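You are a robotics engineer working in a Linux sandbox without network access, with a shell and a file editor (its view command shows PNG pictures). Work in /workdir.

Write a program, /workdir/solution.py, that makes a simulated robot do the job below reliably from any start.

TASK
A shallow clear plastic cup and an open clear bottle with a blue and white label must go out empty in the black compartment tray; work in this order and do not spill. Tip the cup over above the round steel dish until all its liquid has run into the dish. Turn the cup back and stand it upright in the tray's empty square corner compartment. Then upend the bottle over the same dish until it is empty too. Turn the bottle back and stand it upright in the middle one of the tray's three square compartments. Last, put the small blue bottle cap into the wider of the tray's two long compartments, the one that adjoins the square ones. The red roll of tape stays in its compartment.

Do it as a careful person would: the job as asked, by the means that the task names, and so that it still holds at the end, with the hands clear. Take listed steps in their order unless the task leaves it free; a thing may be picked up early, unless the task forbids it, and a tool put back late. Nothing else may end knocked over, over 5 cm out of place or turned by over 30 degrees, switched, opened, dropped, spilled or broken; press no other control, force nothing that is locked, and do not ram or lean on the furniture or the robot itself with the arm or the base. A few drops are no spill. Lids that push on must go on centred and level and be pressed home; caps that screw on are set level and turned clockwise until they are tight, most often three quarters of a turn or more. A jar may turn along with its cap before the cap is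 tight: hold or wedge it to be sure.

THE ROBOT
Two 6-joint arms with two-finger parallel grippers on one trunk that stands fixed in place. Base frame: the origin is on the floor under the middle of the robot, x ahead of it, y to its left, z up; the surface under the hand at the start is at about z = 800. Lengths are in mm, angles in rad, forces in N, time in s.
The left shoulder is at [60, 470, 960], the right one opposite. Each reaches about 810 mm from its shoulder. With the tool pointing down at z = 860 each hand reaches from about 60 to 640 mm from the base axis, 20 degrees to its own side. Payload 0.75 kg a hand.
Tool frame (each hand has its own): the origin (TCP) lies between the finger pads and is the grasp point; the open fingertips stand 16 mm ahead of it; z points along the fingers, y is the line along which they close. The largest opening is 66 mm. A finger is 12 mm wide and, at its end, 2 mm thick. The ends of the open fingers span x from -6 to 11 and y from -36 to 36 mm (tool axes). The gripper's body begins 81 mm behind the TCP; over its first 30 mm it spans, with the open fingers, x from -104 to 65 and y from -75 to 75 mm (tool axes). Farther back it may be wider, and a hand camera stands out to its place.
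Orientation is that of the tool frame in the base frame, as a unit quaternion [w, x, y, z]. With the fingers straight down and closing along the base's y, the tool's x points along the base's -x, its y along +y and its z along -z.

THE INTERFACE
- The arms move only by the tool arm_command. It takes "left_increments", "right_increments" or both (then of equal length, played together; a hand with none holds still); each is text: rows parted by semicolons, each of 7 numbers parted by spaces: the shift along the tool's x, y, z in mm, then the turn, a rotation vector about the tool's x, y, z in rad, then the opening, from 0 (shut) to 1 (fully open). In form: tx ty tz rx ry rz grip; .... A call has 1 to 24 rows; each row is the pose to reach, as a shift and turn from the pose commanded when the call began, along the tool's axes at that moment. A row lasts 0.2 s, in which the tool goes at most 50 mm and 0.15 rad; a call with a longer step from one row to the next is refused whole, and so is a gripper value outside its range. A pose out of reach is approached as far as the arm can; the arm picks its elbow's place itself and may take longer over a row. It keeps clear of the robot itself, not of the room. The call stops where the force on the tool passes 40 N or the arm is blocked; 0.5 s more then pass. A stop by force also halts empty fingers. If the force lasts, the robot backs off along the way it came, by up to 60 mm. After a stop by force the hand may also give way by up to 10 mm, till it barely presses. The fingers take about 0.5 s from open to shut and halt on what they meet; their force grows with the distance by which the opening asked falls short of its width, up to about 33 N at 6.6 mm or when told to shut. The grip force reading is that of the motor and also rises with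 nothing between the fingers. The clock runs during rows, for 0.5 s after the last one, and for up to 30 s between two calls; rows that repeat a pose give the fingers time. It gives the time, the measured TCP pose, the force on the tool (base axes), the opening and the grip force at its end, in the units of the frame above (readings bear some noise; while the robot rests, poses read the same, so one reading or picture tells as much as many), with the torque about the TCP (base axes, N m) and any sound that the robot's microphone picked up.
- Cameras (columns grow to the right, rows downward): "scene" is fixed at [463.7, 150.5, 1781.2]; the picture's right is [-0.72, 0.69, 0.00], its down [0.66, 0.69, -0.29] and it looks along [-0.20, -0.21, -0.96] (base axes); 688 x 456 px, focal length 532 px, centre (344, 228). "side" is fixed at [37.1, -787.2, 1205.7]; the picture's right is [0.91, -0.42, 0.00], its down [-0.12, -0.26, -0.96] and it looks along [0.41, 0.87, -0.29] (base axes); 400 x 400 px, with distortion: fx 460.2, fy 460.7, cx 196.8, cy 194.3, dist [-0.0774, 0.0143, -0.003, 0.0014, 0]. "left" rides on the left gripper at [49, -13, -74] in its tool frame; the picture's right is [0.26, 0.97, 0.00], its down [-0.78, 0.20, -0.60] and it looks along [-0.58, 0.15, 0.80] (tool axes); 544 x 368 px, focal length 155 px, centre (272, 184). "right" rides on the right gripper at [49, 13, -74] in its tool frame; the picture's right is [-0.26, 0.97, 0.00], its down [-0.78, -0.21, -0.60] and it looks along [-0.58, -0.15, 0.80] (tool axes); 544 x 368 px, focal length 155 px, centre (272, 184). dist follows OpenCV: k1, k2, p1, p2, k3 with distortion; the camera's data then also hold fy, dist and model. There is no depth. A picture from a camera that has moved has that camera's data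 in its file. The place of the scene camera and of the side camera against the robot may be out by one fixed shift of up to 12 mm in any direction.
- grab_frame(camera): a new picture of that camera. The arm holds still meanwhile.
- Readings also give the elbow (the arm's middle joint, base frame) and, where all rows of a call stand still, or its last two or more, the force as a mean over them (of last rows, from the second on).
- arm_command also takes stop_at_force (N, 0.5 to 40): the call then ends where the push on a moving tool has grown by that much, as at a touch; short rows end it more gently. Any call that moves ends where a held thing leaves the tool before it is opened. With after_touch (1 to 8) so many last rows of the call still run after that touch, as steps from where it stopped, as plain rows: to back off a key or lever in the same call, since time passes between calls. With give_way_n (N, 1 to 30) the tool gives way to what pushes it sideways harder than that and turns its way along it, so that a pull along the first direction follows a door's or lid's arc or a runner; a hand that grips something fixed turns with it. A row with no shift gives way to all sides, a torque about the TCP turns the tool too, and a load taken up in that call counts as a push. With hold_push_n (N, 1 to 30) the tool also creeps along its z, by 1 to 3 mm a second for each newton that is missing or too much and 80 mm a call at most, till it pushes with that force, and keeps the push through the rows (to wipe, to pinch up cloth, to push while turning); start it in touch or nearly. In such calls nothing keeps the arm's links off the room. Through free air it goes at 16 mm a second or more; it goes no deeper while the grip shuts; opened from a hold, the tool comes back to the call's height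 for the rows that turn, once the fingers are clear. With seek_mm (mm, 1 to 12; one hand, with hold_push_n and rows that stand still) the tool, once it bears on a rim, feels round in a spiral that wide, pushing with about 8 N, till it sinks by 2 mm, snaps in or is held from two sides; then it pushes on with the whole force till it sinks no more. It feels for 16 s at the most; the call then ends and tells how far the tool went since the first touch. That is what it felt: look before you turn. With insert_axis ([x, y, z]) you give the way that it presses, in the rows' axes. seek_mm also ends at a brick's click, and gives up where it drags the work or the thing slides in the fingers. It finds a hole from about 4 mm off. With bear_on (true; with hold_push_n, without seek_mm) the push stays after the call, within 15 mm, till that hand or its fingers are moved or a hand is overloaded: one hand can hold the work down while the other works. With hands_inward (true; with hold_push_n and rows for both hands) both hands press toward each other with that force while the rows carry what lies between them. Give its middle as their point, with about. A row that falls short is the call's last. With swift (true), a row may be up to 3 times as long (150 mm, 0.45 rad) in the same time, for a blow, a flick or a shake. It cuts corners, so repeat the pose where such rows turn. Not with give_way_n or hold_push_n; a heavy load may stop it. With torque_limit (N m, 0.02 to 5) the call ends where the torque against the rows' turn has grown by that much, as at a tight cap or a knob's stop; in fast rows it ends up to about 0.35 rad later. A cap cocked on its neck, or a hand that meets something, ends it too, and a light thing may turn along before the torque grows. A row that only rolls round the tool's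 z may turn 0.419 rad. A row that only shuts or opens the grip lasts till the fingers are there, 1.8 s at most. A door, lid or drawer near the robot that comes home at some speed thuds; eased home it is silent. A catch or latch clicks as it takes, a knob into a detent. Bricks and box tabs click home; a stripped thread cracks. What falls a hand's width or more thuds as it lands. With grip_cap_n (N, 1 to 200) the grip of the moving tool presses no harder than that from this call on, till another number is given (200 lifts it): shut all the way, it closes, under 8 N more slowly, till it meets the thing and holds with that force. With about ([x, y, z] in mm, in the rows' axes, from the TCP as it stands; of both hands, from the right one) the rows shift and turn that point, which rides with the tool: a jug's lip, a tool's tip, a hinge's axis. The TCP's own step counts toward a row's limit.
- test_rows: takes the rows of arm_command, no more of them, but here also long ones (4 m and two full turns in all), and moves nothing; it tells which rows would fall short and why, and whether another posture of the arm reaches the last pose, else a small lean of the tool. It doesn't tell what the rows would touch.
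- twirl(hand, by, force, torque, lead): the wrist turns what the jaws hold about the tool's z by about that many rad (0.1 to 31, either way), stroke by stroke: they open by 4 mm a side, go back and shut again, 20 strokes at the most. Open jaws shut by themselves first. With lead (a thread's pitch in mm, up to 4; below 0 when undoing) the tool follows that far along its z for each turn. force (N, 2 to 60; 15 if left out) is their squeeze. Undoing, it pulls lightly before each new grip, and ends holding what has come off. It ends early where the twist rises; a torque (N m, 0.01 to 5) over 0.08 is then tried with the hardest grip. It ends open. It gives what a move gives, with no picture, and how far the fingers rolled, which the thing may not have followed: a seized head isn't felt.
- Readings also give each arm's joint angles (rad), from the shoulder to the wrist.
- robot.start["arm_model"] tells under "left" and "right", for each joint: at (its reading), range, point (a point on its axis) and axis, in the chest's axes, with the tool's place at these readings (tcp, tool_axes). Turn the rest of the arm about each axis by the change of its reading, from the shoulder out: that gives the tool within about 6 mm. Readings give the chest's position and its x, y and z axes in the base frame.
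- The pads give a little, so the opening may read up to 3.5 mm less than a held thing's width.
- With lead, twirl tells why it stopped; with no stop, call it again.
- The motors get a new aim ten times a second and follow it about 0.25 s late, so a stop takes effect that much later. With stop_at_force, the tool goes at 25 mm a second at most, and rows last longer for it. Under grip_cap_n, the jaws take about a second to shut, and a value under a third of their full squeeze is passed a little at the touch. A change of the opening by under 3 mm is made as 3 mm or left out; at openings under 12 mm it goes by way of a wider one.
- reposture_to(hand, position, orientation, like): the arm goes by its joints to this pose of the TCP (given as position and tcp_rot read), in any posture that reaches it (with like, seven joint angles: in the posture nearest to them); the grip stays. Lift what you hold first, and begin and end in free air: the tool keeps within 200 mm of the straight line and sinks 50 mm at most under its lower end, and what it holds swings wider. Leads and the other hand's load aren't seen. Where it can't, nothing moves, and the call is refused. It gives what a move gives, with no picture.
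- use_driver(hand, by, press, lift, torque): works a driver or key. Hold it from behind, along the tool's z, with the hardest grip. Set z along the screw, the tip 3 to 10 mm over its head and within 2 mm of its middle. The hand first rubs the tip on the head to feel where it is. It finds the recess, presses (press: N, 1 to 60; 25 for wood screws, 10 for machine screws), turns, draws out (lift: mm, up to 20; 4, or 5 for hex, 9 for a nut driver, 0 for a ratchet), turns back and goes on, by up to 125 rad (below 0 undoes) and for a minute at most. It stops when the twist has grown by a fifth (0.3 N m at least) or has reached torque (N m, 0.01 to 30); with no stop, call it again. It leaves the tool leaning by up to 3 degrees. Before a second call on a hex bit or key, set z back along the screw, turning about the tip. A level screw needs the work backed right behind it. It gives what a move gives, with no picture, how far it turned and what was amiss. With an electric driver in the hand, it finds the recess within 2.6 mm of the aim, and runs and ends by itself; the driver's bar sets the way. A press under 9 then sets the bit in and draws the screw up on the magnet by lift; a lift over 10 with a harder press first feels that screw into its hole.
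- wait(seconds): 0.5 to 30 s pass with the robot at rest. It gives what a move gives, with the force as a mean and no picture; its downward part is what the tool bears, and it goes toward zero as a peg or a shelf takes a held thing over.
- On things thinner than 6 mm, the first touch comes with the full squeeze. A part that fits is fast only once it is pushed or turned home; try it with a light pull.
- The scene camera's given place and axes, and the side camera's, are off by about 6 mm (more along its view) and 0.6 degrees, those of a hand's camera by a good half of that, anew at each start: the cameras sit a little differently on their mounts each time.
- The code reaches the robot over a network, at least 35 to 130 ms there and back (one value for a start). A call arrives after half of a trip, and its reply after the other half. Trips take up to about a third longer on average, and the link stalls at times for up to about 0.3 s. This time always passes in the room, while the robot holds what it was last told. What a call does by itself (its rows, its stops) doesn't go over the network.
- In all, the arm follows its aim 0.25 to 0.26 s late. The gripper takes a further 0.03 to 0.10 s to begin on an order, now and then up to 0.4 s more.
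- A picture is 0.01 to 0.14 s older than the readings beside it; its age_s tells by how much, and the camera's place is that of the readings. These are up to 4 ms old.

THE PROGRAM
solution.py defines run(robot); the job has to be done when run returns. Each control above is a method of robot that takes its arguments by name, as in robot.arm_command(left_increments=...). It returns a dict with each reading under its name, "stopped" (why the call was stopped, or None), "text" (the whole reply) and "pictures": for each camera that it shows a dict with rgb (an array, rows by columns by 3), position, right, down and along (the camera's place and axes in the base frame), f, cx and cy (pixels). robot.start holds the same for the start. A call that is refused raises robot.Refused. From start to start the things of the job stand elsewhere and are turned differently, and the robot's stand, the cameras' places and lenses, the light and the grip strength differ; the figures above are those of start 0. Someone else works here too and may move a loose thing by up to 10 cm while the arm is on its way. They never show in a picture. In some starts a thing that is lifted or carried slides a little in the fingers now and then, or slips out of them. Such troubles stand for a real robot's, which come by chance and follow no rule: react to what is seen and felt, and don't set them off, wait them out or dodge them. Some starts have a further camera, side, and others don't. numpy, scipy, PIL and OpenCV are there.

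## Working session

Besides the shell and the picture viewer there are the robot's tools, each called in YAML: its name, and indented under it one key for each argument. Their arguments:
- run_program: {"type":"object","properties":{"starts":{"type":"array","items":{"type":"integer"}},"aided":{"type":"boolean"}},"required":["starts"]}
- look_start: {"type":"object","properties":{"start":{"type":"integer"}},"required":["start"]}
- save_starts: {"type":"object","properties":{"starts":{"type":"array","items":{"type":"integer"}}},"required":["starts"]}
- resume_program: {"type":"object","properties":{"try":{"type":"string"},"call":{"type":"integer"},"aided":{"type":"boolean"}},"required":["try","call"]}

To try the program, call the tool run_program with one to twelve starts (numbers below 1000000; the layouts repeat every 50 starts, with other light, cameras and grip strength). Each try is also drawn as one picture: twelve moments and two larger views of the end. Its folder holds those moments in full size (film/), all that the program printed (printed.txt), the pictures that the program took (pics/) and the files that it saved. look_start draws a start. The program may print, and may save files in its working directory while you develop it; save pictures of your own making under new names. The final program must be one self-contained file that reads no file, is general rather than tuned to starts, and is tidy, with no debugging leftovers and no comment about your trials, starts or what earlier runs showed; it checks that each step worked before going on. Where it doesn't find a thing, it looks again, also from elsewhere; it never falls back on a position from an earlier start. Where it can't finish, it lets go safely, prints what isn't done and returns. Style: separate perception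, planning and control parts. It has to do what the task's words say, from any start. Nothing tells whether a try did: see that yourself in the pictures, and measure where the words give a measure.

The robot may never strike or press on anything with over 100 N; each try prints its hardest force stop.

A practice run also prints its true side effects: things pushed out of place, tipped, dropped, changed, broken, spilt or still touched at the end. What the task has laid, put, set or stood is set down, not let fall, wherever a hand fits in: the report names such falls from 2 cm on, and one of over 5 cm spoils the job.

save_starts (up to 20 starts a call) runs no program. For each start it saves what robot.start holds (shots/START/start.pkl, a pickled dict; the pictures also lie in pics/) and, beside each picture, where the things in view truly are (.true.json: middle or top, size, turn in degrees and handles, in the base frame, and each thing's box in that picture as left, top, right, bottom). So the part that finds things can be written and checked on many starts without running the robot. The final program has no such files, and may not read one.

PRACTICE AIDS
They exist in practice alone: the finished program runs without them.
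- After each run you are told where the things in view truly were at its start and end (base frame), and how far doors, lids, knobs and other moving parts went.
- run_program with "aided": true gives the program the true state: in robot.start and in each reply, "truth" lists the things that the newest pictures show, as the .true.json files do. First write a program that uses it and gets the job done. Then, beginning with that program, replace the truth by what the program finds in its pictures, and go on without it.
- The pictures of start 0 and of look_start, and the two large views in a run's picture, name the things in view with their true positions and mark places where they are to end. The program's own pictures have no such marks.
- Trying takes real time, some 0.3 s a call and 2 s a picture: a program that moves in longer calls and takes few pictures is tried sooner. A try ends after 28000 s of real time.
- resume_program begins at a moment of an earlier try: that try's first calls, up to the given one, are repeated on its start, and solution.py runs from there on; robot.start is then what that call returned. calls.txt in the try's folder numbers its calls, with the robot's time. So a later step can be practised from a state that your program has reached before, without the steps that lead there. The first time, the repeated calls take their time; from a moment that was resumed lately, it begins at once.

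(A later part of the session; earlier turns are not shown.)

```bash
cd /workdir; sed -n 860,1330p solution.py
```

```text
        if camera in HANDS and camera not in self.calibrated and self.fingers_free(camera):
            match = Matcher(estimate, picture, [camera]).match()
            if match.shares[camera] > 0.8:
                estimate.adopt(match)
                self.calibrated.add(camera)
        return picture

    def fingers_free(self, hand):
        return self.estimate.gaps[hand] > 25 and not self.estimate.held_by(hand)

    def allow_move(self, name, amount):
        """The thing may have been pushed, or have slid in the fingers."""
        parent = self.estimate.parents.get(name)
        if parent == "grip":
            self.estimate.loosen("grip", np.sqrt(amount) * np.array([1.2, 0.3, 1, 0.015, 0.04, 0]))
        elif parent:
            settle = np.array([0.15, 0.007, 0.007]) * (parent == "tray" and name == "cup" and amount > 1)
            self.estimate.loosen(name, amount * np.array([0.25, 0.25, *settle, 0.001 * (name == "tray")]))

    def put(self, name, frame, spread=15):
        """Note that a thing stands at about this pose in the bench's frame, on the bench or in the tray."""
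        estimate = self.estimate
        in_tray = estimate.relative("bench", "tray") @ frame if name != "tray" and estimate.stands("tray") else None
        if in_tray is not None and np.all(np.abs(in_tray[:2, 3]) < TRAY[:2]):
            settle = np.array([4, 0.14, 0.14, 0]) * (name == "cup")
            estimate.attach(name, "tray", pose([*in_tray[:2, 3], TRAY_FLOOR]), [spread, spread, *settle])
        else:
            estimate.attach(name, "bench", frame, [spread, spread, 0.3, 0, 0, 0.03 * (name == "tray")])
        if name == "tray":
            corner = pose([SQUARES_X, self.tape_end * SQUARE_PITCH, TRAY_FLOOR])
            estimate.attach("tape", name, corner, [2, 2, 0, 0, 0, 0])
        if name in POOLS and name in self.full:
            estimate.attach(name + " pool", name, pose(POOLS[name][1] * Z), POOL_SPREAD)

    def set_down(self, name, spread):
        """Note that the thing has come to stand about under where it was last seen, and may have pushed the tray."""
        self.put(name, pose(self.estimate.relative(name, "bench")[:3, 3] * [1, 1, 0]), spread)
        self.allow_move("tray", 8)

    def take(self, name, hand, thing):
        """Note that a hand holds the thing, at about this pose in the tool frame. Its spin doesn't matter."""
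        grip = pose(rotation=thing[:3, :3])
        self.estimate.attach("grip", hand, grip, [2.5, 1, 2, 0.05, 0.05, 0])
        self.estimate.attach(name, "grip", inverse(grip) @ thing, np.zeros(6))
        self.estimate.forget(name + " pool")
        self.lost.discard(name)

    def search(self, picture, name):
        """Look for a thing all over the bench, and note its place if it is found."""
        if name == "tray":
            sighting, end = tray_sighting(self.estimate, picture)
        else:
            found = sightings(self.estimate, picture, name, name in self.full)
            sighting, end = found[0] if found else Sighting(None, 0), self.tape_end
        if sighting.quality > PROOFS[name].quality:
            self.tape_end = end
            self.put(name, sighting.frame)

    def match(self, picture, things=THINGS):
        names = [name for name in EDGES if PART_OF.get(name, name) in things and name in self.estimate.bases]
        if picture.camera in self.calibrated and self.fingers_free(picture.camera):
            names.append(picture.camera)
        match = Matcher(self.estimate, picture, names).match()
        amiss = {name for name in things if match.shares.get(name, 1) < PROOFS[name].share}
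        in_view = {name for name in things if match.counts.get(name, 0) >= PROOFS[name].count}
        gone = {name for name in amiss if match.counts[name] >= 20 and match.shares[name] < 0.3}
        return Fit(match, in_view - amiss, amiss, gone)

    def loosen(self, picture, fit, name, steady):
        """Allow for the likeliest reason why a thing doesn't show where it should."""
        estimate, by_hand = self.estimate, picture.camera in HANDS
        if estimate.stands(name) and by_hand and name in steady and fit.match.counts[name] >= 10:
            estimate.doubt(picture.camera)
        elif estimate.stands(name):
            self.allow_move(name, 25)
        elif by_hand:
            estimate.loosen("grip", [6, 1.5, 12 if name == "bottle" else 5, 0.075, 0.2, 0])
        elif fit.match.counts[name] >= 25:
            estimate.doubt(estimate.parents["grip"])

    def refit(self, picture, fit, name, change):
        """The fit after a change of the estimate, if the thing then shows. Else the change is undone."""
        before = self.estimate.snapshot()
        change()
        refit = self.match(picture)
        if name in refit.seen:
            return refit
        self.estimate.restore(before)
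        return fit

    def fit(self, picture, wanted=(), search=False, steady=()):
        """Fit the estimate to the things that the picture shows, and tell which those are.

        Wanted things that don't show where they should are tried nearby, and with `search` anywhere.
        The steady ones have just been seen by another camera, so it isn't they that have moved.
        A standing thing that is gone from the picture taken from above counts as lost.
        """
        estimate, fit, above = self.estimate, self.match(picture), picture.camera == "scene"
        for name in THINGS:
            if name in fit.amiss and (name in wanted or above and name in fit.gone - self.lost):
                fit = self.refit(picture, fit, name, lambda: self.loosen(picture, fit, name, steady))
            if search and name in wanted and name in (fit.amiss | self.lost) - fit.seen and not estimate.is_held(name):
                fit = self.refit(picture, fit, name, lambda: self.search(picture, name))
        self.lost = self.lost - fit.seen | {name for name in fit.gone if above and estimate.stands(name)}
        if fit.amiss:
            fit = self.match(picture, set(THINGS) - fit.amiss)
        estimate.adopt(fit.match)
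        return fit.seen

    def look(self, camera, wanted=(), search=False, steady=()):
        return self.fit(self.picture(camera), wanted, search, steady)


# ======================================================================================
# Planning
# ======================================================================================

def ball_ring(radius, height, size, count=8):
    return np.c_[ring(radius, height, None, count).points, np.full(count, size)]


# The things as upright posts (radius, height) to keep clear of, and as balls while they are held.
POSTS = {"cup": [(40, 34)], "bottle": [(28, 108), (20, 124), (14, 148)], "dish": [(45, 36)], "cap": [(14, 16)]}
BODIES = {"cup": np.r_[ball_ring(33, 27, 8, 16), ball_ring(25, 6, 7, 16)],
          "bottle": np.r_[ball_ring(20, 8, 8), balls_along(30 * Z, 97 * Z, 28, 4),
                          balls_along(124 * Z, 138 * Z, 13, 2)],
          "cap": ball_ring(7, 8, 8)}
TRAY_BOX, PLINTH_BOX = np.array([85, 120, 35]), np.array([195, 700, 845])
IDLE_ARM_BALLS = (balls_along(0 * X, FOREARM * X, 60, 4), balls_along(-110 * Z, -25 * Z, [110, 65], 2))
SAFE_CLEARANCE, LEAST_CLEARANCE, DISH_HOLLOW = 25.0, 6.0, 42.0

# The posture of an idle arm, and those from which a hand's camera looks down on the bench.
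PARK = np.array([0, -0.3, 1.7, 0, 1.5, 0])
LOOKOUTS = np.array([[0.2, 0.1, 1.4, 0, 1.9, 0], [0.7, 0.25, 1.2, 0, 1.9, 0], [1.0, 0.45, 0.95, 0, 1.9, 0]])

# A grip: the thing's pose in the tool frame, the stations of the approach in the thing's frame, and the jaws' opening.
Grip = namedtuple("Grip", "name thing approach gap")
Choice = namedtuple("Choice", "cost joints tool")


class Obstacles:
    """What one arm has to keep clear of, as flat-topped posts and boxes."""

    def __init__(self, estimate, hand, other_joints=PARK):
        self.hand = hand
        names, posts = ["bench"], [(0, 0, 1e4, estimate.frame("bench")[2, 3])]
        for name, shape in POSTS.items():
            if estimate.stands(name):
                x, y, z = estimate.frame(name)[:3, 3]
                names += [name] * len(shape)
                posts += [(x, y, radius, z + height) for radius, height in shape]
        for frame, balls in zip(arm_frames(other_hand(hand), other_joints)[1:], IDLE_ARM_BALLS):
            names += ["arm"] * len(balls)
            posts += [(x, y, radius, z + radius) for x, y, z, radius in moved_balls(frame, balls)]
        self.posts, self.boxes = np.array(posts), [(np.eye(4), PLINTH_BOX)]
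        self.tray = estimate.frame("tray") if estimate.stands("tray") else None
        if self.tray is not None:
            self.boxes.append((self.tray, TRAY_BOX))
        self.names = np.array(names + ["plinth", "tray"][:len(self.boxes)])
        self.tops = np.r_[self.posts[:, 3], [frame[2, 3] + box[2] for frame, box in self.boxes]]

    def without(self, name):
        rest = copy.copy(self)
        rest.tops = np.where(self.names == name, 0, self.tops)
        return rest

    def gaps(self, balls):
        """Level distances from the balls' centres to the obstacles."""
        gaps = [np.hypot(balls[..., :1] - self.posts[:, 0], balls[..., 1:2] - self.posts[:, 1]) - self.posts[:, 2]]
        for frame, box in self.boxes:
            outside = np.abs((balls[..., :2] - frame[:2, 3]) @ frame[:2, :2]) - box[:2]
            gaps.append(np.linalg.norm(np.maximum(outside, 0), axis=-1, keepdims=True))
        return np.maximum(np.concatenate(gaps, -1), 0)

    def clearance(self, balls, but=()):
        above, gaps = balls[..., 2:3] - self.tops, self.gaps(balls)
        distances = np.where(gaps > 0, np.hypot(gaps, np.maximum(above, 0)), above) - balls[..., 3:]
        return distances[..., ~np.isin(self.names, but)].min((-1, -2))

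    def lift(self, balls, margin):
        """How far the balls have to rise to be clear by the margin. They may dip into the dish."""
        gaps, dish = self.gaps(balls), np.flatnonzero(self.names == "dish")
        for k in dish:
            gaps[..., k] += np.maximum(DISH_HOLLOW - np.linalg.norm(balls[..., :2] - self.posts[k, :2], axis=-1), 0)
        room = (balls[..., 3:] + margin) ** 2 - gaps ** 2
        return np.where(room > 0, self.tops + np.sqrt(np.abs(room)) - balls[..., 2:3], -np.inf).max((-1, -2))

    def arm_clearance(self, joints, tip_balls, but=()):
        """The clearance of the whole arm. What is at its tip (tool frame) may touch the obstacles in `but`."""
        arm = arm_balls(self.hand, joints)[..., len(UPPER_ARM_BALLS):, :]
        return np.minimum(self.clearance(arm), self.clearance(moved_balls(forward(self.hand, joints), tip_balls), but))


def tip_balls(gap, name=None, thing=None):
    """The fingers, with what they hold."""
    return finger_balls(gap) if name is None else np.r_[finger_balls(gap), moved_balls(thing, BODIES[name])]


def posture_cost(joints):
    """Postures near a joint's limit, or with a rolled forearm, cost more."""
    room = np.minimum(joints - JOINT_LOW, JOINT_HIGH - joints)
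    return np.sum(np.maximum(1 - room / 0.3, 0) ** 2, -1) + 0.3 * joints[..., 3] ** 2 + 0.03 * joints[..., 5] ** 2


def clearance_cost(clearance):
    return np.where(clearance < LEAST_CLEARANCE, np.inf, 3 * np.maximum(1 - clearance / SAFE_CLEARANCE, 0) ** 2)


def solve_paths(hand, tools):
    """Joint angles along each row of tool poses, and which rows the arm can follow."""
    joints = [solve(hand, tools[:, 0])]
    for k in range(1, tools.shape[1]):
        joints.append(solve(hand, tools[:, k], joints[-1]))
    joints = np.stack(joints, 1)
    return joints, in_range(joints).all(1) & (np.abs(np.diff(joints, axis=1)).max((1, 2)) < 0.7)


def cheapest(obstacles, tools, tips, but, extra=0.0, precise=False):
    """Of rows of tool poses, the one that the arm follows best. Precise moves want a bent wrist."""
    joints, possible = solve_paths(obstacles.hand, tools)
    extra = extra + precise * 0.5 * np.maximum(1 - np.abs(joints[..., 4]).min(1) / 0.3, 0) ** 2
    costs = np.where(possible, posture_cost(joints).max(1) + extra, np.inf)
    for batch in np.array_split(np.argsort(costs)[:possible.sum()], 1 + possible.sum() // 100):
        if len(batch):
            costs[batch] += clearance_cost(obstacles.arm_clearance(joints[batch], tips, but).min(1))
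    best = costs.argmin()
    return Choice(costs[best], joints[best], tools[best])


ALL_ROUND = np.radians(np.arange(-180, 180, 2))


def spun(feet, spins):
    return pose(feet, about(Z, spins))


CUP_SLOPE, CUP_PINCH = np.radians(14), np.array([36.5, 29])
PAD_MIDDLE, FINGERTIP = np.array([3.0, 0, 6]), np.array([5.0, 0, 17.5])


def grips(name):
    """The ways to hold a thing. In each the tool heads along the thing's x."""
    if name == "cup":
        for side, pitch in itertools.product((1, -1), np.radians([40, 47, 55, 63])):
            lean = about(X, -side * CUP_SLOPE)
            axes = lean @ tool_axes(0, pitch)
            tool = pose(side * CUP_PINCH[0] * Y + CUP_PINCH[1] * Z - axes @ PAD_MIDDLE, axes)
            stations = np.array([[-45, 0, 55], [0, 0, 32], [0, 0, 0]]) @ lean.T
            yield Grip((name, side, pitch), inverse(tool), stations, 32.0)
    elif name == "bottle":
        for pitch in np.radians([12, 17, 23]):
            axes = tool_axes(0, pitch)
            tool = pose(85 * Z + axes @ [-2, 0, 5], axes)
            yield Grip((name, pitch), inverse(tool), np.outer([-75, -42, 0], X), FULL_GAP)
    else:
        for pitch in np.radians([98, 90, 82, 74, 67, 60]):
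            axes = tool_axes(0, pitch)
            tool = pose(8 * Z - axes @ [4, 0, 11], axes)
            yield Grip((name, pitch), inverse(tool), np.array([[-20, 0, 60], [0, 0, 30], [0, 0, 0]]), 54.0)


# The fingers press from this height above the cup's floor, and aim this far below it: the soft arm limits the force.
PRESS_FROM, PRESS_BEYOND = 12.0, 6.0


def presses():
    """The ways to bring the shut fingers just above the cup's floor."""
    for pitch in np.radians([90, 80, 70, 62]):
        axes = tool_axes(0, pitch)
        tool = pose([25 * np.cos(pitch), 0, PRESS_FROM] - axes @ FINGERTIP, axes)
        yield Grip(("press", pitch), inverse(tool), np.array([[-20, 0, 70], [0, 0, 35], [0, 0, 0]]), 0.0)


WIDTHS = {"cup": 3.2, "bottle": 51.0, "cap": 25.0}
RELEASE_GAPS = {"cup": 13.0, "bottle": FULL_GAP, "cap": 36.0}


def finger_lifts(tools, gap, index):
    """How far tool poses (tray frame) have to rise for the fingers to reach into none but this compartment."""
    fingers = apply(tools, finger_points(gap))
    return np.where(compartment(fingers, 1.0) == index, 0, TRAY_TOP + 1 - fingers[..., 2]).max(-1).clip(0)


def plan_pick(obstacles, name, frame, grip):
    """From which side to take a thing at this pose: the postures at the stations of the approach."""
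    tools = frame @ spun(np.zeros(3), ALL_ROUND)[:, None] @ pose(grip.approach) @ inverse(grip.thing)
    touched, costs, to_tray = (name, "bench"), 0.0, inverse(obstacles.tray)
    index = compartment((to_tray @ frame)[:3, 3], -3)
    if index >= 0:
        lifts = finger_lifts(to_tray @ tools[:, -1], grip.gap, index)
        touched, costs = (*touched, "tray"), np.where(lifts < 6, (lifts / 3) ** 2, np.inf)
    return cheapest(obstacles, tools, tip_balls(grip.gap), touched, costs, precise=True)


def goal_compartment(name, tape_end):
    return {"cup": 1 - tape_end, "bottle": 1, "cap": 3}[name]


def tray_goals(name, tray, tape_end, thing):
    """The poses in which a held thing may be let go in its compartment, and their costs.

    Each is as low as the opening fingers can get between the walls.
    """
    index = goal_compartment(name, tape_end)
    foot = np.r_[OPENINGS[index].mean(0), TRAY_FLOOR]
    if name == "cap":
        ways = itertools.product((0, -0.11, 0.11, -0.22, 0.22, 0.32), range(-72, 73, 12), (0, np.pi))
        goals = np.array([spun(foot + [0, y, CAP[0, 0] * abs(lean)], spin) @ pose(rotation=about(Y, lean))
                          for lean, y, spin in ways])
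    else:
        goals = spun(foot + ([2, 0, 0] if name == "bottle" else [2, 2 * tape_end, 0]), ALL_ROUND)
    lifts = finger_lifts(goals @ inverse(thing), RELEASE_GAPS[name], index)
    low = lifts < max(MOST_DROP, lifts.min() + 2)
    return (tray @ shifted(goals, lifts[:, None] * Z))[low], (2 * tilt(goals) + (lifts / 12) ** 2)[low]


def bench_goals(spots):
    goals = spun(spots[:, None], ALL_ROUND[::4]).reshape(-1, 4, 4)
    return goals, np.zeros(len(goals))


def in_compartment(name, place, tape_end):
    """Whether a thing at this pose in the tray's frame stands where it belongs."""
    inside = compartment(place[:3, 3], 0.5 * POSTS[name][0][0]) == goal_compartment(name, tape_end)
    return bool(inside and place[2, 3] < TRAY_FLOOR + 14 and tilt(place) < 0.35)


def sits_level(place):
    """The closer test for a thing in the tray, which takes a near view."""
    return bool(place[2, 3] < TRAY_FLOOR + 8 and tilt(place) < 0.17)


HOVER, MOST_DROP = 46.0, 16.0


def plan_place(obstacles, name, goals, costs, thing):
    """How to set a held thing down: the postures above the goal, halfway and at the goal."""
    if not len(goals):
        return Choice(np.inf, None, None)
    tools = pose(np.array([1, 0.5, 0])[:, None] * HOVER * Z) @ goals[:, None] @ inverse(thing)
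    return cheapest(obstacles, tools, finger_balls(RELEASE_GAPS[name]), ("tray", "bench"), costs, precise=True)


# For pouring: the mouth (radius, height); where its lip is held (past the dish's middle, above the bench), low so
# that nothing splashes; and the tilts at which the liquid may begin to run and has run out.
Pour = namedtuple("Pour", "mouth lip runs_from runs_to")
POURS = {"cup": Pour((39.5, 33), (9.0, 38.0), np.radians(25), np.radians(85)),
         "bottle": Pour((10.5, 148), (-14.0, 46.0), np.radians(85), np.radians(135))}
FULL_TILTS = {"cup": np.radians([115, 103]), "bottle": np.radians([150, 138])}
POUR_SPEEDS = {"cup": 0.8, "bottle": 0.3}
POUR_STEPS = 16


def pour_orientations(thing, full_tilt):
    """Rows of tool orientations that tip the held thing from upright to the full tilt."""
    upright, axis = thing[:3, :3].T, thing[:3, 2]
    pitch, roll = np.arcsin(-upright[2, 2]), np.arctan2(upright[2, 1], -upright[2, 0])
    rolls, shares, rows = np.linspace(0, np.pi, 181), np.linspace(0.05, 1, POUR_STEPS), []
    for end_pitch, way in itertools.product(np.radians(np.arange(-8, 57, 8)), (1, -1)):
        enough = (tool_axes(0, end_pitch, roll + way * rolls) @ axis)[:, 2] < np.cos(full_tilt)
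        for swing, dip in itertools.product((-0.6, -0.3, 0, 0.3, 0.6), (0, 0.3)) if enough.any() else ():
            pitches = pitch + shares * (end_pitch - pitch) + dip * np.sin(np.pi * shares)
            rows.append(tool_axes(swing * (shares - 0.5), pitches, roll + shares * way * rolls[enough.argmax()]))
    return np.array(rows).reshape(-1, POUR_STEPS, 3, 3)


def pour_choice(obstacles, name, dish, thing, full_tilt):
    (radius, height), (lead, level), runs_from, runs_to = POURS[name]
    headings = heading_to(obstacles.hand, dish) + np.radians(np.arange(-90, 91, 15))
    axes = (about(Z, headings)[:, None, None] @ pour_orientations(thing, full_tilt)).reshape(-1, POUR_STEPS, 3, 3)
    held = pose(rotation=axes) @ thing
    up, tilts = held[..., :3, 2], tilt(held)
    ahead = unit(up * [1, 1, 0])
    lips = held[..., :3, 3] + height * up + radius * (up[..., 2:] * ahead - np.sin(tilts)[..., None] * Z)
    tools = pose(dish + level * Z + lead * ahead - lips, axes)
    fit = (np.all((tilts < runs_from) | (np.linalg.norm(lips, axis=-1) > 50), 1)
           & in_range(solve(obstacles.hand, shifted(tools, 30 * Z)), 0.25).all(1))
    if not fit.any():
        return Choice(np.inf, None, None)
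    tools, runs, tips = tools[fit], ((tilts > runs_from) & (tilts < runs_to))[fit], tip_balls(WIDTHS[name], name, thing)
    lifts = np.array([np.maximum(obstacles.lift(moved_balls(row, GRIPPER_BALLS), 18),
                                 obstacles.lift(moved_balls(row, tips), 11)) for row in tools]).clip(0)
    steps = np.abs(np.subtract.outer(*[np.arange(POUR_STEPS)] * 2))
    lifts = (lifts[:, None] - 12 * steps).max(-1)
    return cheapest(obstacles, shifted(tools, lifts[..., None] * Z), tips, ("dish",), ((lifts * runs).max(1) / 30) ** 2)


def plan_pour(obstacles, name, dish, thing):
    """A way of tipping that keeps the lip low over the dish, and the fingers out of the stream."""
    choices = [pour_choice(obstacles, name, dish, thing, full_tilt) for full_tilt in FULL_TILTS[name]]
    choices = [choice._replace(cost=choice.cost + rank) for rank, choice in enumerate(choices)]
    return min(choices, key=lambda choice: choice.cost)


def levelled(hand, paths, axis):
    """The paths, with the wrist turned so that the held thing's lean changes evenly from end to end."""
    probes, paths = np.r_[np.zeros((1, 6)), 1e-3 * np.eye(6)[3:]], paths.copy()
    for _ in range(3):
        leans = (forward(hand, paths[..., None, :] + probes)[..., :3, :3] @ axis)[..., :2]
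        slopes = (leans[..., 1:, :] - leans[..., :1, :]) / 1e-3
        miss = leans[..., 0, :] - np.linspace(leans[:, 0, 0], leans[:, -1, 0], paths.shape[1], axis=1)
        square = np.swapaxes(slopes, -1, -2) @ slopes + 0.03 * np.eye(2)
        paths[..., 3:] -= (slopes @ np.linalg.solve(square, miss[..., None]))[..., 0]
    return paths


def plan_transit(obstacles, start, goal, tips, axis=None):
    """A clear path between two postures, if need be up and over. `axis` (tool frame) is to stay upright."""
    hand = obstacles.hand

    def corners(joints):
        tool = forward(hand, joints)
        inward = unit((SHOULDER[hand] - tool[:3, 3]) * [1, 1, 0])
        return [joints] + [reach(hand, shifted(tool, up * Z + back * inward), joints)
                           for up, back in ((30, 0), (70, 0), (120, 0), (180, 0), (60, 60), (130, 60), (40, -60))]

    paths = np.array([np.r_[np.linspace(start, a, 7)[:-1], np.linspace(a, b, 30), np.linspace(b, goal, 7)[1:]]
                      for a, b in itertools.product(corners(start), corners(goal))])
    if axis is not None:
        paths = levelled(hand, paths, axis)
    tools = forward(hand, paths)
    clearances = obstacles.arm_clearance(paths, tips)
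    from_start, from_goal = (apart(tools, tools[:, k, None])[0] for k in (0, -1))
    wanted = np.minimum(np.minimum(clearances[:, :1] + 0.25 * from_start, clearances[:, -1:] + 0.25 * from_goal), 35)
    short = (wanted - clearances).max(1)
    unsafe = ((clearances < np.minimum(wanted - 4, 10)).any(1) | ~in_range(paths[:, 1:-1], 0.1).all(1))
    if axis is not None:
        leans = np.arccos((tools[..., :3, :3] @ axis)[..., 2].clip(-1, 1))
        unsafe |= leans.max(1) > leans[:, [0, -1]].max(1) + 0.12
    # The robot is given poses, and these don't tell it to roll the forearm while the wrist is straight.
    blind_roll = np.sum(np.abs(np.diff(paths[..., 3])) * np.maximum(1 - np.abs(paths[:, 1:, 4]) / 0.15, 0), 1)
    costs = np.where(unsafe, np.inf, apart(tools[:, 1:], tools[:, :-1])[0].sum(1) + 20 * short + 500 * blind_roll)
    if np.isinf(costs.min()):
        raise Trouble("no clear way for the %s arm" % hand)
    return paths[costs.argmin()]


Option = namedtuple("Option", "cost obstacles grip")


def placing_options(estimate, name, goals):
    """The hands and grips with which a thing can be set down at one of goals(thing)."""
    options = []
    for hand, grip in itertools.product(HANDS, grips(name)):
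        obstacles = Obstacles(estimate, hand).without(name)
        options.append(Option(plan_place(obstacles, name, *goals(grip.thing), grip.thing).cost, obstacles, grip))
    return [option for option in options if np.isfinite(option.cost)]


def with_pick(options, name, frame):
    options = [option._replace(cost=option.cost + plan_pick(option.obstacles, name, frame, option.grip).cost)
               for option in options]
    return [option for option in options if np.isfinite(option.cost)]


def with_pour(options, name, dish):
    options = [option._replace(cost=option.cost + plan_pour(option.obstacles, name, dish, option.grip.thing).cost)
               for option in options]
    return [option for option in options if np.isfinite(option.cost)]


def tray_options(estimate, name, tape_end):
    return placing_options(estimate, name, lambda thing: tray_goals(name, estimate.frame("tray"), tape_end, thing))


def roomy_spots(estimate, name, spots):
    """Of these spots on the bench, those with room for the thing and the fingers round it."""
    balls = np.c_[spots + 20 * Z, np.zeros(len(spots))][:, None]
    return spots[Obstacles(estimate, HANDS[0]).without(name).clearance(balls, ("bench",)) > POSTS[name][0][0] + 30]
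```

```bash
cd /workdir; sed -n 1330,1854p solution.py
```

```text
def stopovers(estimate, name, tape_end, spots):
    """Spots near the middle between the arms from which some hand can easily take the thing to the tray."""
    spots, options = roomy_spots(estimate, name, spots), tray_options(estimate, name, tape_end)
    farther = np.max([np.linalg.norm(spots - SHOULDER[hand], axis=1) for hand in HANDS], 0)
    spots = spots[np.argsort(farther)][:48:2]
    costs = np.array([min((option.cost for option in with_pick(options, name, pose(spot))), default=np.inf)
                      for spot in spots])
    return spots[costs < costs.min(initial=np.inf) + 1.5]


def choose_grip(estimate, name, tape_end, full, spots, failures):
    """The hand and grip that best suit a thing. If neither hand can do it all, those that get it to a stopover.

    A hand and grip that have failed count for less.
    """
    frame = estimate.frame(name)

    def pouring(options):
        return with_pour(options, name, estimate.frame("dish")[:3, 3]) if full else options

    options = pouring(with_pick(tray_options(estimate, name, tape_end), name, frame))
    if not options:
        goals = bench_goals(stopovers(estimate, name, tape_end, spots))
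        options = with_pick(placing_options(estimate, name, lambda thing: goals), name, frame)
        options = pouring(options) or options
    if not options:
        raise Trouble("neither hand can bring the %s to the tray" % name)
    best = min(options, key=lambda option: option.cost + failures.count((option.obstacles.hand, option.grip.name)))
    return best.obstacles.hand, best.grip


def choose_press(estimate, failures):
    """The hand and its orientation for pressing the cup home."""
    def cost(hand, press):
        plan = plan_pick(Obstacles(estimate, hand), "cup", estimate.frame("cup"), press)
        return plan.cost + 2 * np.cos(press.name[1]) + failures.count((hand, press.name))
    return min(itertools.product(HANDS, presses()), key=lambda option: cost(*option))


def aside_posture(obstacles, joints, tips):
    """A little back and up, so that the cameras see what lay under the hand."""
    tool, swerves = forward(obstacles.hand, joints), np.linspace(-1.2, 1.2, 5)
    shifts = 30 * Z - 90 * flat(np.arctan2(tool[1, 2], tool[0, 2]) + swerves)
    postures = np.array([reach(obstacles.hand, shifted(tool, shift), joints) for shift in shifts])
    costs = posture_cost(postures) + clearance_cost(obstacles.arm_clearance(postures, tips)) + np.abs(swerves)
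    costs[~in_range(postures, 0.05)] = np.inf
    return postures[costs.argmin()] if np.isfinite(costs.min()) else joints


def waiting_posture(hand, thing):
    """Out of the cameras' way, with the held thing upright."""
    wrist = apply(forward(hand, PARK), -WRIST_TO_TCP * Z[None])[0] + 60 * X
    axes = about(Z, ALL_ROUND) @ thing[:3, :3].T
    joints = solve(hand, pose(wrist + WRIST_TO_TCP * axes[:, :, 2], axes))
    return joints[np.where(in_range(joints), posture_cost(joints), np.inf).argmin()]


# ======================================================================================
# Control
# ======================================================================================

class Arm:
    """Moves one arm along true joint angles, making up for its offsets, its sag and its friction."""

    SAG = np.array([0, 4.1, 1.4, 15, 9, 0]) * 1e-3          # rad per N m
    DRAG = np.array([3, 0, 0, 2, 3.5, 3.5]) * 1e-3          # rad
    LOAD_DRAG = np.array([0, 3.1, 2.0, 0, 0, 0]) * 1e-3     # rad per N m
    NEAR_ENOUGH = np.array([1, 1, 1.5, 4, 3, 5]) * 1e-3     # rad

    def __init__(self, robot, estimate, hand):
        self.robot, self.estimate, self.hand = robot, estimate, hand
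        self.gap, self.trims = FULL_GAP, np.zeros((3, 6))
        # Rows count from the commanded pose, which no reading gives. While adrift, it is known only roughly.
        self.command, self.adrift = self.holding_pose(), True

    @property
    def joints(self):
        return self.estimate.true_joints(self.hand)

    @property
    def tool(self):
        return self.estimate.frame(self.hand)

    @property
    def width(self):
        return self.estimate.gaps[self.hand]

    def call(self, control, command, **arguments):
        """Call one of the robot's controls, which leaves the arm commanded to this pose."""
        try:
            reply = control(**arguments)
        except self.robot.Refused as refusal:
            raise Trouble("the %s arm refused: %s" % (self.hand, refusal)) from refusal
        self.estimate.note(reply)
        self.command = command
        if reply["stopped"] or "out of reach" in reply["text"]:
            self.command, self.adrift = self.holding_pose(), True
            raise Trouble("the %s arm was stopped: %s" % (self.hand, reply["stopped"] or "out of reach"))

    def reposture(self, joints):
        """Let the robot find its own way through free air to a posture, which also fixes the commanded pose."""
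        command = self.commands([joints])[0][0]
        tool = forward(self.hand, command)
        x, y, z, w = Rotation.from_matrix(tool[:3, :3]).as_quat().tolist()
        self.call(self.robot.reposture_to, tool, hand=self.hand, position=tool[:3, 3].tolist(),
                  orientation=[w, x, y, z], like=np.insert(command, 2, 0).tolist())
        self.adrift = False

    def send(self, poses):
        """Command these poses, one to a row, with more rows where a step would be too long."""
        rows = [self.command]
        for aim in poses:
            distance, angle = apart(rows[-1], aim)
            rows += list(blend(rows[-1], aim, np.linspace(0, 1, 2 + int(max(distance / 48, angle / 0.14)))[1:]))
        for first in range(1, len(rows), 24):
            steps = inverse(self.command) @ np.array(rows[first:first + 24])
            numbers = np.c_[steps[:, :3, 3], turn_vector(steps[:, :3, :3]), np.full(len(steps), self.gap / FULL_GAP)]
            text = "; ".join(" ".join("%.5f" % number for number in row) for row in numbers)
            self.call(self.robot.arm_command, rows[first + len(steps) - 1], **{self.hand + "_increments": text})

    def paced(self, path, speed):
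        """The joint angles for each row along a path, with a gentle start and end."""
        tools = forward(self.hand, path)
        distances, angles = apart(tools[1:], tools[:-1])
        rows = np.max([distances / 30, angles / 0.1, np.abs(np.diff(path, axis=0)).max(1) / 0.12], 0) / speed
        marks = np.r_[0, np.cumsum(rows + 1e-6)]
        shares = np.linspace(0, 1, 3 + int(1.3 * marks[-1]))[1:]
        shares = shares - 0.5 * np.sin(2 * np.pi * shares) / (2 * np.pi)
        return np.stack([np.interp(shares * marks[-1], marks, column) for column in path.T], 1)

    def commands(self, aims):
        """The angles to command for these true joint angles, and the way in which each joint moves last."""
        commands, reached = [], self.joints
        for aim in aims:
            ways = np.where(np.abs(aim - reached) > self.NEAR_ENOUGH, np.sign(aim - reached), 0).astype(int)
            reached = np.where(ways != 0, aim, reached)
            loads = joint_loads(self.hand, aim)
            lead = ways * (self.DRAG + self.LOAD_DRAG * np.abs(loads)) - self.SAG * loads + self.trims[ways, range(6)]
            commands.append(aim - self.estimate.offsets(self.hand) + lead)
        return np.array(commands), ways

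    def holding_pose(self):
        """The commanded pose that holds the arm where it is."""
        return forward(self.hand, self.commands([self.joints])[0][0])

    def follow(self, path, speed=1.0, touching=False):
        """Go along a path of joint angles. Unless something is touched, learn from how far short it falls."""
        commands, ways = self.commands(self.paced(np.array([self.joints, *path]), speed))
        self.send(forward(self.hand, np.r_[commands, commands[-1:]]))
        miss = reach(self.hand, forward(self.hand, path[-1]), self.joints) - self.joints
        if np.abs(miss).max() > 0.15:
            raise Trouble("the %s arm didn't get to its aim" % self.hand)
        if not touching:
            self.trims[ways, range(6)] = np.clip(self.trims[ways, range(6)] + 0.6 * miss * (ways != 0), -0.01, 0.01)

    def go(self, tool, speed=0.4, tolerance=1.6, touching=False):
        """Go straight to a tool pose, and correct until it is reached."""
        for _ in range(1 if touching else 4):
            self.follow(straight_path(self.hand, self.joints, tool)[1:], speed, touching)
            distance, angle = apart(self.tool, tool)
            if distance < tolerance and angle < 0.02 * tolerance:
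                break

    def rest(self, seconds=0.2):
        """Hold still, with the joints' friction unloaded."""
        self.send([self.holding_pose()] * round(seconds / 0.2))

    def jaws(self, gap):
        self.gap = gap
        self.rest(1.4)


# ======================================================================================
# The job
# ======================================================================================

ORDER = ("cup", "bottle", "cap")
ATTEMPTS = 10
GRIP_WIDTHS = {"cup": (1.0, 9.0), "bottle": (44.0, 58.0), "cap": (19.0, 31.0)}
MOST_SLIDES = {"cup": 5.0, "bottle": 8.0, "cap": 5.0}


class Job:
    def __init__(self, robot):
        self.eyes = Eyes(robot)
        self.estimate = self.eyes.estimate
        self.arms = {hand: Arm(robot, self.estimate, hand) for hand in HANDS}
        self.arm, self.grip = None, None    # the working arm and its grip
        self.origin = None                  # where it took what it holds: the thing's pose, and its joint angles
        self.way_out = None                 # while its fingers are among things, the way to draw them out
        self.spots = np.zeros((0, 3))       # bare places on the bench
        self.failures = []                  # hands and grips with which something went wrong
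        self.cup_seat = "loose"             # after it has been pressed: "home" or "askew"
        self.troubled, self.done = False, set()

    def obstacles(self, arm):
        return Obstacles(self.estimate, arm.hand, self.arms[other_hand(arm.hand)].joints)

    def held(self, name):
        """The pose of the held thing in the tool frame."""
        return self.estimate.relative(name, self.arm.hand)

    def tips(self, arm):
        name = self.estimate.held_by(arm.hand)
        return tip_balls(max(arm.gap, arm.width), name, self.held(name) if name else None)

    def holds(self, name):
        low, high = GRIP_WIDTHS[name]
        return self.arm.gap == 0 and low < self.arm.width < high

    def may_redo(self):
        """A step that came out only fairly well is done again, unless much has gone wrong with this thing."""
        return len(self.failures) < 4

    def has_slid(self, name):
        """Whether the held thing has slid so far that it had better be taken anew."""
        now, taken = inverse(self.held(name)), inverse(self.grip.thing)
        slid = now[2, 3] - taken[2, 3] > MOST_SLIDES[name] or apart(now, taken)[1] > 0.25
        return slid and self.may_redo()

    def check_hold(self, name):
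        if not self.holds(name):
            raise Trouble("the %s isn't in the fingers" % name)

    def travel(self, arm, joints):
        """Go through free air to a posture, with any held thing upright."""
        if arm.adrift:
            with contextlib.suppress(Trouble):
                arm.reposture(arm.joints)
        name = self.estimate.held_by(arm.hand)
        axis = self.held(name)[:3, 2] if name else None
        path = plan_transit(self.obstacles(arm), arm.joints, joints, self.tips(arm), axis)
        self.way_out = None
        arm.follow(path[1:], 0.7 if name in self.eyes.full else 1.0)
        if name:
            self.check_hold(name)

    def unseen(self, names, twice=False):
        """Those of the things that neither the hand's camera nor the one above shows where they should be."""
        names, seen, lost = set(names), set(), set(self.eyes.lost)
        for camera in ("scene", self.arm.hand) if twice else (self.arm.hand, "scene"):
            if twice or names - seen:
                seen |= self.eyes.look(camera, names if twice else names - seen, steady=seen)
        if self.eyes.lost - lost:
            raise Trouble("the %s has been moved" % " and the ".join(self.eyes.lost - lost))
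        return names - seen

    def confirm(self, *names, twice=False):
        """Make sure that these things are where they are thought to be, if need be from a step back."""
        arm, joints = self.arm, self.arm.joints
        missing = self.unseen(names, twice)
        if not missing:
            return
        if self.way_out is None:
            self.travel(arm, aside_posture(self.obstacles(arm), joints, self.tips(arm)))
        else:
            arm.go(shifted(arm.tool, 35 * self.way_out), tolerance=5)
        missing = self.unseen(missing)
        if missing:
            self.eyes.lost |= {name for name in missing if self.estimate.stands(name)}
            raise Trouble("the %s isn't where it was" % " and the ".join(missing))
        if self.way_out is None:
            self.travel(arm, joints)

    def survey(self, needed):
        """Find all things from above, and the needed ones from elsewhere if that fails."""
        picture = self.eyes.picture("scene")
        missing = set(needed) - self.eyes.fit(picture, THINGS, search=True)
        self.spots = bare_spots(self.estimate, picture)
        for arm in self.arms.values():
            if missing and not self.estimate.held_by(arm.hand):
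                self.eyes.look(arm.hand)
                for posture in LOOKOUTS:
                    if missing:
                        self.travel(arm, posture)
                        missing -= self.eyes.look(arm.hand, missing, search=True)
                self.travel(arm, PARK)
        if missing:
            raise Trouble("the %s isn't to be seen" % " and the ".join(missing))

    def approach(self, name, hand, grip):
        """Bring a hand to a thing, and correct its aim at each station."""
        estimate, arm = self.estimate, self.arms[hand]
        self.arm, self.grip = arm, grip
        self.eyes.look(hand)
        plan = plan_pick(self.obstacles(arm), name, estimate.frame(name), grip)
        if np.isinf(plan.cost):
            raise Trouble("the %s hand can't get at the %s" % (hand, name))
        spin = inverse(estimate.frame(name)) @ plan.tool[-1] @ grip.thing

        def aim(station):
            return estimate.frame(name) @ spin @ pose(station) @ inverse(grip.thing)

        self.travel(arm, plan.joints[0])
        self.confirm(name, twice=True)
        arm.jaws(grip.gap)
        self.way_out = unit(plan.tool[1, :3, 3] - plan.tool[-1, :3, 3])
        for station in grip.approach[1:]:
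            arm.go(aim(station))
            self.confirm(name)
        arm.go(aim(grip.approach[-1]))

    def pick(self, name):
        eyes = self.eyes
        hand, grip = choose_grip(self.estimate, name, eyes.tape_end, name in eyes.full, self.spots, self.failures)
        self.approach(name, hand, grip)
        arm = self.arm
        arm.jaws(0)
        self.check_hold(name)
        foot = self.estimate.frame(name)[:3, 3]
        eyes.take(name, hand, grip.thing)
        if name == "cup":
            self.cup_seat = "loose"
        eyes.look(hand, [name])
        self.origin, self.way_out = (pose(foot, self.estimate.frame(name)[:3, :3]), arm.joints), Z
        arm.go(shifted(arm.tool, 30 * Z), tolerance=5)
        self.check_hold(name)
        self.confirm(name)

    def pour(self, name):
        """Empty the held thing into the dish. False if that can't be done as it is held."""
        estimate, arm = self.estimate, self.arm
        for _ in range(4):
            thing, dish = self.held(name), estimate.frame("dish")[:3, 3]
            plan = plan_pour(self.obstacles(arm), name, dish, thing)
            if np.isinf(plan.cost) or self.has_slid(name):
                return False
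            self.travel(arm, plan.joints[0])
            self.confirm(name, "dish", twice=True)
            slide, twist = apart(thing, self.held(name))
            if slide < 4 and twist < 0.08 and np.linalg.norm(dish - estimate.frame("dish")[:3, 3]) < 4:
                break
        else:
            raise Trouble("the %s can't be lined up with the dish" % name)
        tilts = tilt(plan.tool @ thing)
        first = max(np.argmax(tilts > POURS[name].runs_from), 1)
        speeds = np.where((tilts > POURS[name].runs_from) & (tilts < POURS[name].runs_to), POUR_SPEEDS[name], 0.8)
        try:
            arm.follow(plan.joints[:first], 0.8)
            arm.follow(plan.joints[first:], speeds[first:])
            arm.rest(3)
            self.eyes.look(arm.hand, [name])
            if self.holds(name) and tilt(estimate.frame(name)) > FULL_TILTS[name].min() - 0.15:
                self.eyes.full.discard(name)
        finally:
            arm.follow(plan.joints[np.abs(plan.joints - arm.joints).sum(1).argmin()::-1], 0.8)
        self.check_hold(name)
        if name in self.eyes.full:
            raise Trouble("the %s wasn't tipped far enough" % name)
        self.confirm(name)
        return True

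    def place(self, name, base, goals):
        """Set the held thing down on the tray or the bench, at one of goals(thing). False if none can be reached."""
        estimate, arm, watched = self.estimate, self.arm, {name, base} - {"bench"}
        for _ in range(3):
            thing, before = self.held(name), estimate.frame(base)
            plan = plan_place(self.obstacles(arm), name, *goals(thing), thing)
            if np.isinf(plan.cost):
                return False
            goal = inverse(before) @ plan.tool[-1] @ thing
            self.travel(arm, plan.joints[0])
            self.confirm(*watched, twice=True)
            if np.all(np.less(apart(thing, self.held(name)), (4, 0.12))):
                break

        def aim(up):
            return shifted(estimate.frame(base) @ goal, up * Z) @ inverse(self.held(name))

        self.way_out = Z
        for height in (42, 22):
            arm.go(aim(max(height - goal[2, 3], 7)))
            self.check_hold(name)
            self.confirm(*watched, twice=height > 30)
        arm.go(aim(0), touching=name == "bottle" or goal[2, 3] < 7)
        self.eyes.look(arm.hand, [name])
        place = estimate.relative(name, base)
        if (place[2, 3] > goal[2, 3] + 7 or tilt(place) > tilt(goal) + 0.15) and self.may_redo():
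            raise Trouble("the %s has caught on something" % name)
        self.release(name)
        return True

    def seat_cup(self):
        """The cup is a tight fit and may catch on the tray's walls: press it lightly onto the floor."""
        self.approach("cup", *choose_press(self.estimate, self.failures))
        estimate, arm = self.estimate, self.arm
        depth = PRESS_FROM + estimate.relative("cup", "tray")[2, 3] - TRAY_FLOOR + PRESS_BEYOND
        arm.go(shifted(arm.tool, -depth * Z), touching=True)
        self.eyes.set_down("cup", 2)
        arm.go(shifted(arm.tool, 65 * self.way_out), tolerance=8)
        self.way_out = None
        level = "cup" in self.eyes.look(arm.hand, ["cup"]) and sits_level(estimate.relative("cup", "tray"))
        self.cup_seat = "askew" if not level and self.may_redo() else "home"
        if not level:
            self.failures.append((arm.hand, self.grip.name))
        self.withdraw()

    def put_back(self, name):
        """Set the held thing down where it was taken from."""
        arm, (frame, joints) = self.arm, self.origin
        tool = frame @ inverse(self.held(name))
        self.failures.append((arm.hand, self.grip.name))
        if apart(arm.tool, tool)[0] > 35:
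            self.travel(arm, reach(arm.hand, shifted(tool, 30 * Z), joints))
        self.way_out = Z
        arm.go(tool, touching=True)
        self.release(name)

    def release(self, name):
        self.way_out = self.estimate.frame(name)[:3, :3] @ unit(self.grip.approach[1])
        self.eyes.set_down(name, 3)
        self.arm.jaws(RELEASE_GAPS[name])
        self.withdraw()

    def withdraw(self):
        """Back the empty hand out the way it came, and park it."""
        arm = self.arm
        if self.way_out is not None:
            arm.go(shifted(arm.tool, 65 * self.way_out), tolerance=8)
            self.eyes.look(arm.hand)
        self.travel(arm, PARK)
        arm.jaws(FULL_GAP)
        self.arm = None

    def recover(self):
        """After a trouble, get the working arm out of the way, with whatever it still holds."""
        estimate, arm = self.estimate, self.arm
        name = estimate.held_by(arm.hand)
        self.failures.append((arm.hand, self.grip.name))
        arm.rest()
        if name and not self.holds(name):
            self.eyes.set_down(name, 15)
        self.eyes.look("scene", THINGS, search=True)
        if estimate.held_by(arm.hand):
            arm.go(shifted(arm.tool, 40 * Z), tolerance=8)
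            self.travel(arm, waiting_posture(arm.hand, self.held(name)))
        else:
            if arm.gap == 0:
                arm.jaws(self.grip.gap)
            self.way_out = Z if self.way_out is None else self.way_out
            self.withdraw()
        estimate.doubt(arm.hand)

    def deliver(self, name):
        """Empty the held thing and set it in the tray, or else set it where it can be taken anew."""
        estimate, tape_end = self.estimate, self.eyes.tape_end
        if name not in self.eyes.full or self.pour(name):
            if self.place(name, "tray", lambda thing: tray_goals(name, estimate.frame("tray"), tape_end, thing)):
                return
        if not self.has_slid(name):
            goals = bench_goals(stopovers(estimate, name, tape_end, self.spots))
            if self.place(name, "bench", lambda thing: goals):
                return
        self.put_back(name)

    def attempt(self, name):
        """Carry on with a thing from wherever it is now. True once it is seen in its place."""
        estimate, eyes = self.estimate, self.eyes
        full, held = name in eyes.full, estimate.is_held(name)
        self.survey(["tray"] + ["dish"] * full + [name] * (not held))
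        if not held:
            if in_compartment(name, estimate.relative(name, "tray"), eyes.tape_end) and not full:
                if name != "cup" or self.cup_seat == "home":
                    return True
                if self.cup_seat == "loose":
                    self.seat_cup()
                    return False
            self.pick(name)
            if self.has_slid(name):
                self.put_back(name)
                return False
        self.deliver(name)
        return False

    def put_away(self, name):
        self.done.discard(name)
        self.failures.clear()
        for _ in range(ATTEMPTS):
            try:
                if self.troubled and self.arm:
                    self.recover()
                self.troubled = False
                if self.attempt(name):
                    self.done.add(name)
                    return True
            except Trouble as trouble:
                print("%s: %s" % (name, trouble))
                self.troubled = True
        return False

    def give_up(self):
        """Set down what is still held, and get the hand clear."""
        for _ in range(3):
            try:
                if self.arm:
                    self.recover()
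                if self.arm:
                    self.put_back(self.estimate.held_by(self.arm.hand))
            except Trouble as trouble:
                print(trouble)

    def run(self):
        for hand in HANDS[::-1]:
            try:
                self.arms[hand].reposture(PARK)
            except Trouble:
                self.arms[hand].follow([PARK])
        # The second round finds each thing in its place, or mends what a later step has upset.
        if not all(self.put_away(name) for name in 2 * ORDER):
            self.give_up()

    def report(self):
        left = ["empty the " + name for name in ORDER if name in self.eyes.full]
        left += ["put the %s in its compartment" % name for name in ORDER if name not in self.done]
        print("Not done: %s." % "; ".join(left) if left else "Done.")


def run(robot):
    job = Job(robot)
    try:
        job.run()
    except Trouble as trouble:
        print(trouble)
    job.report()
```

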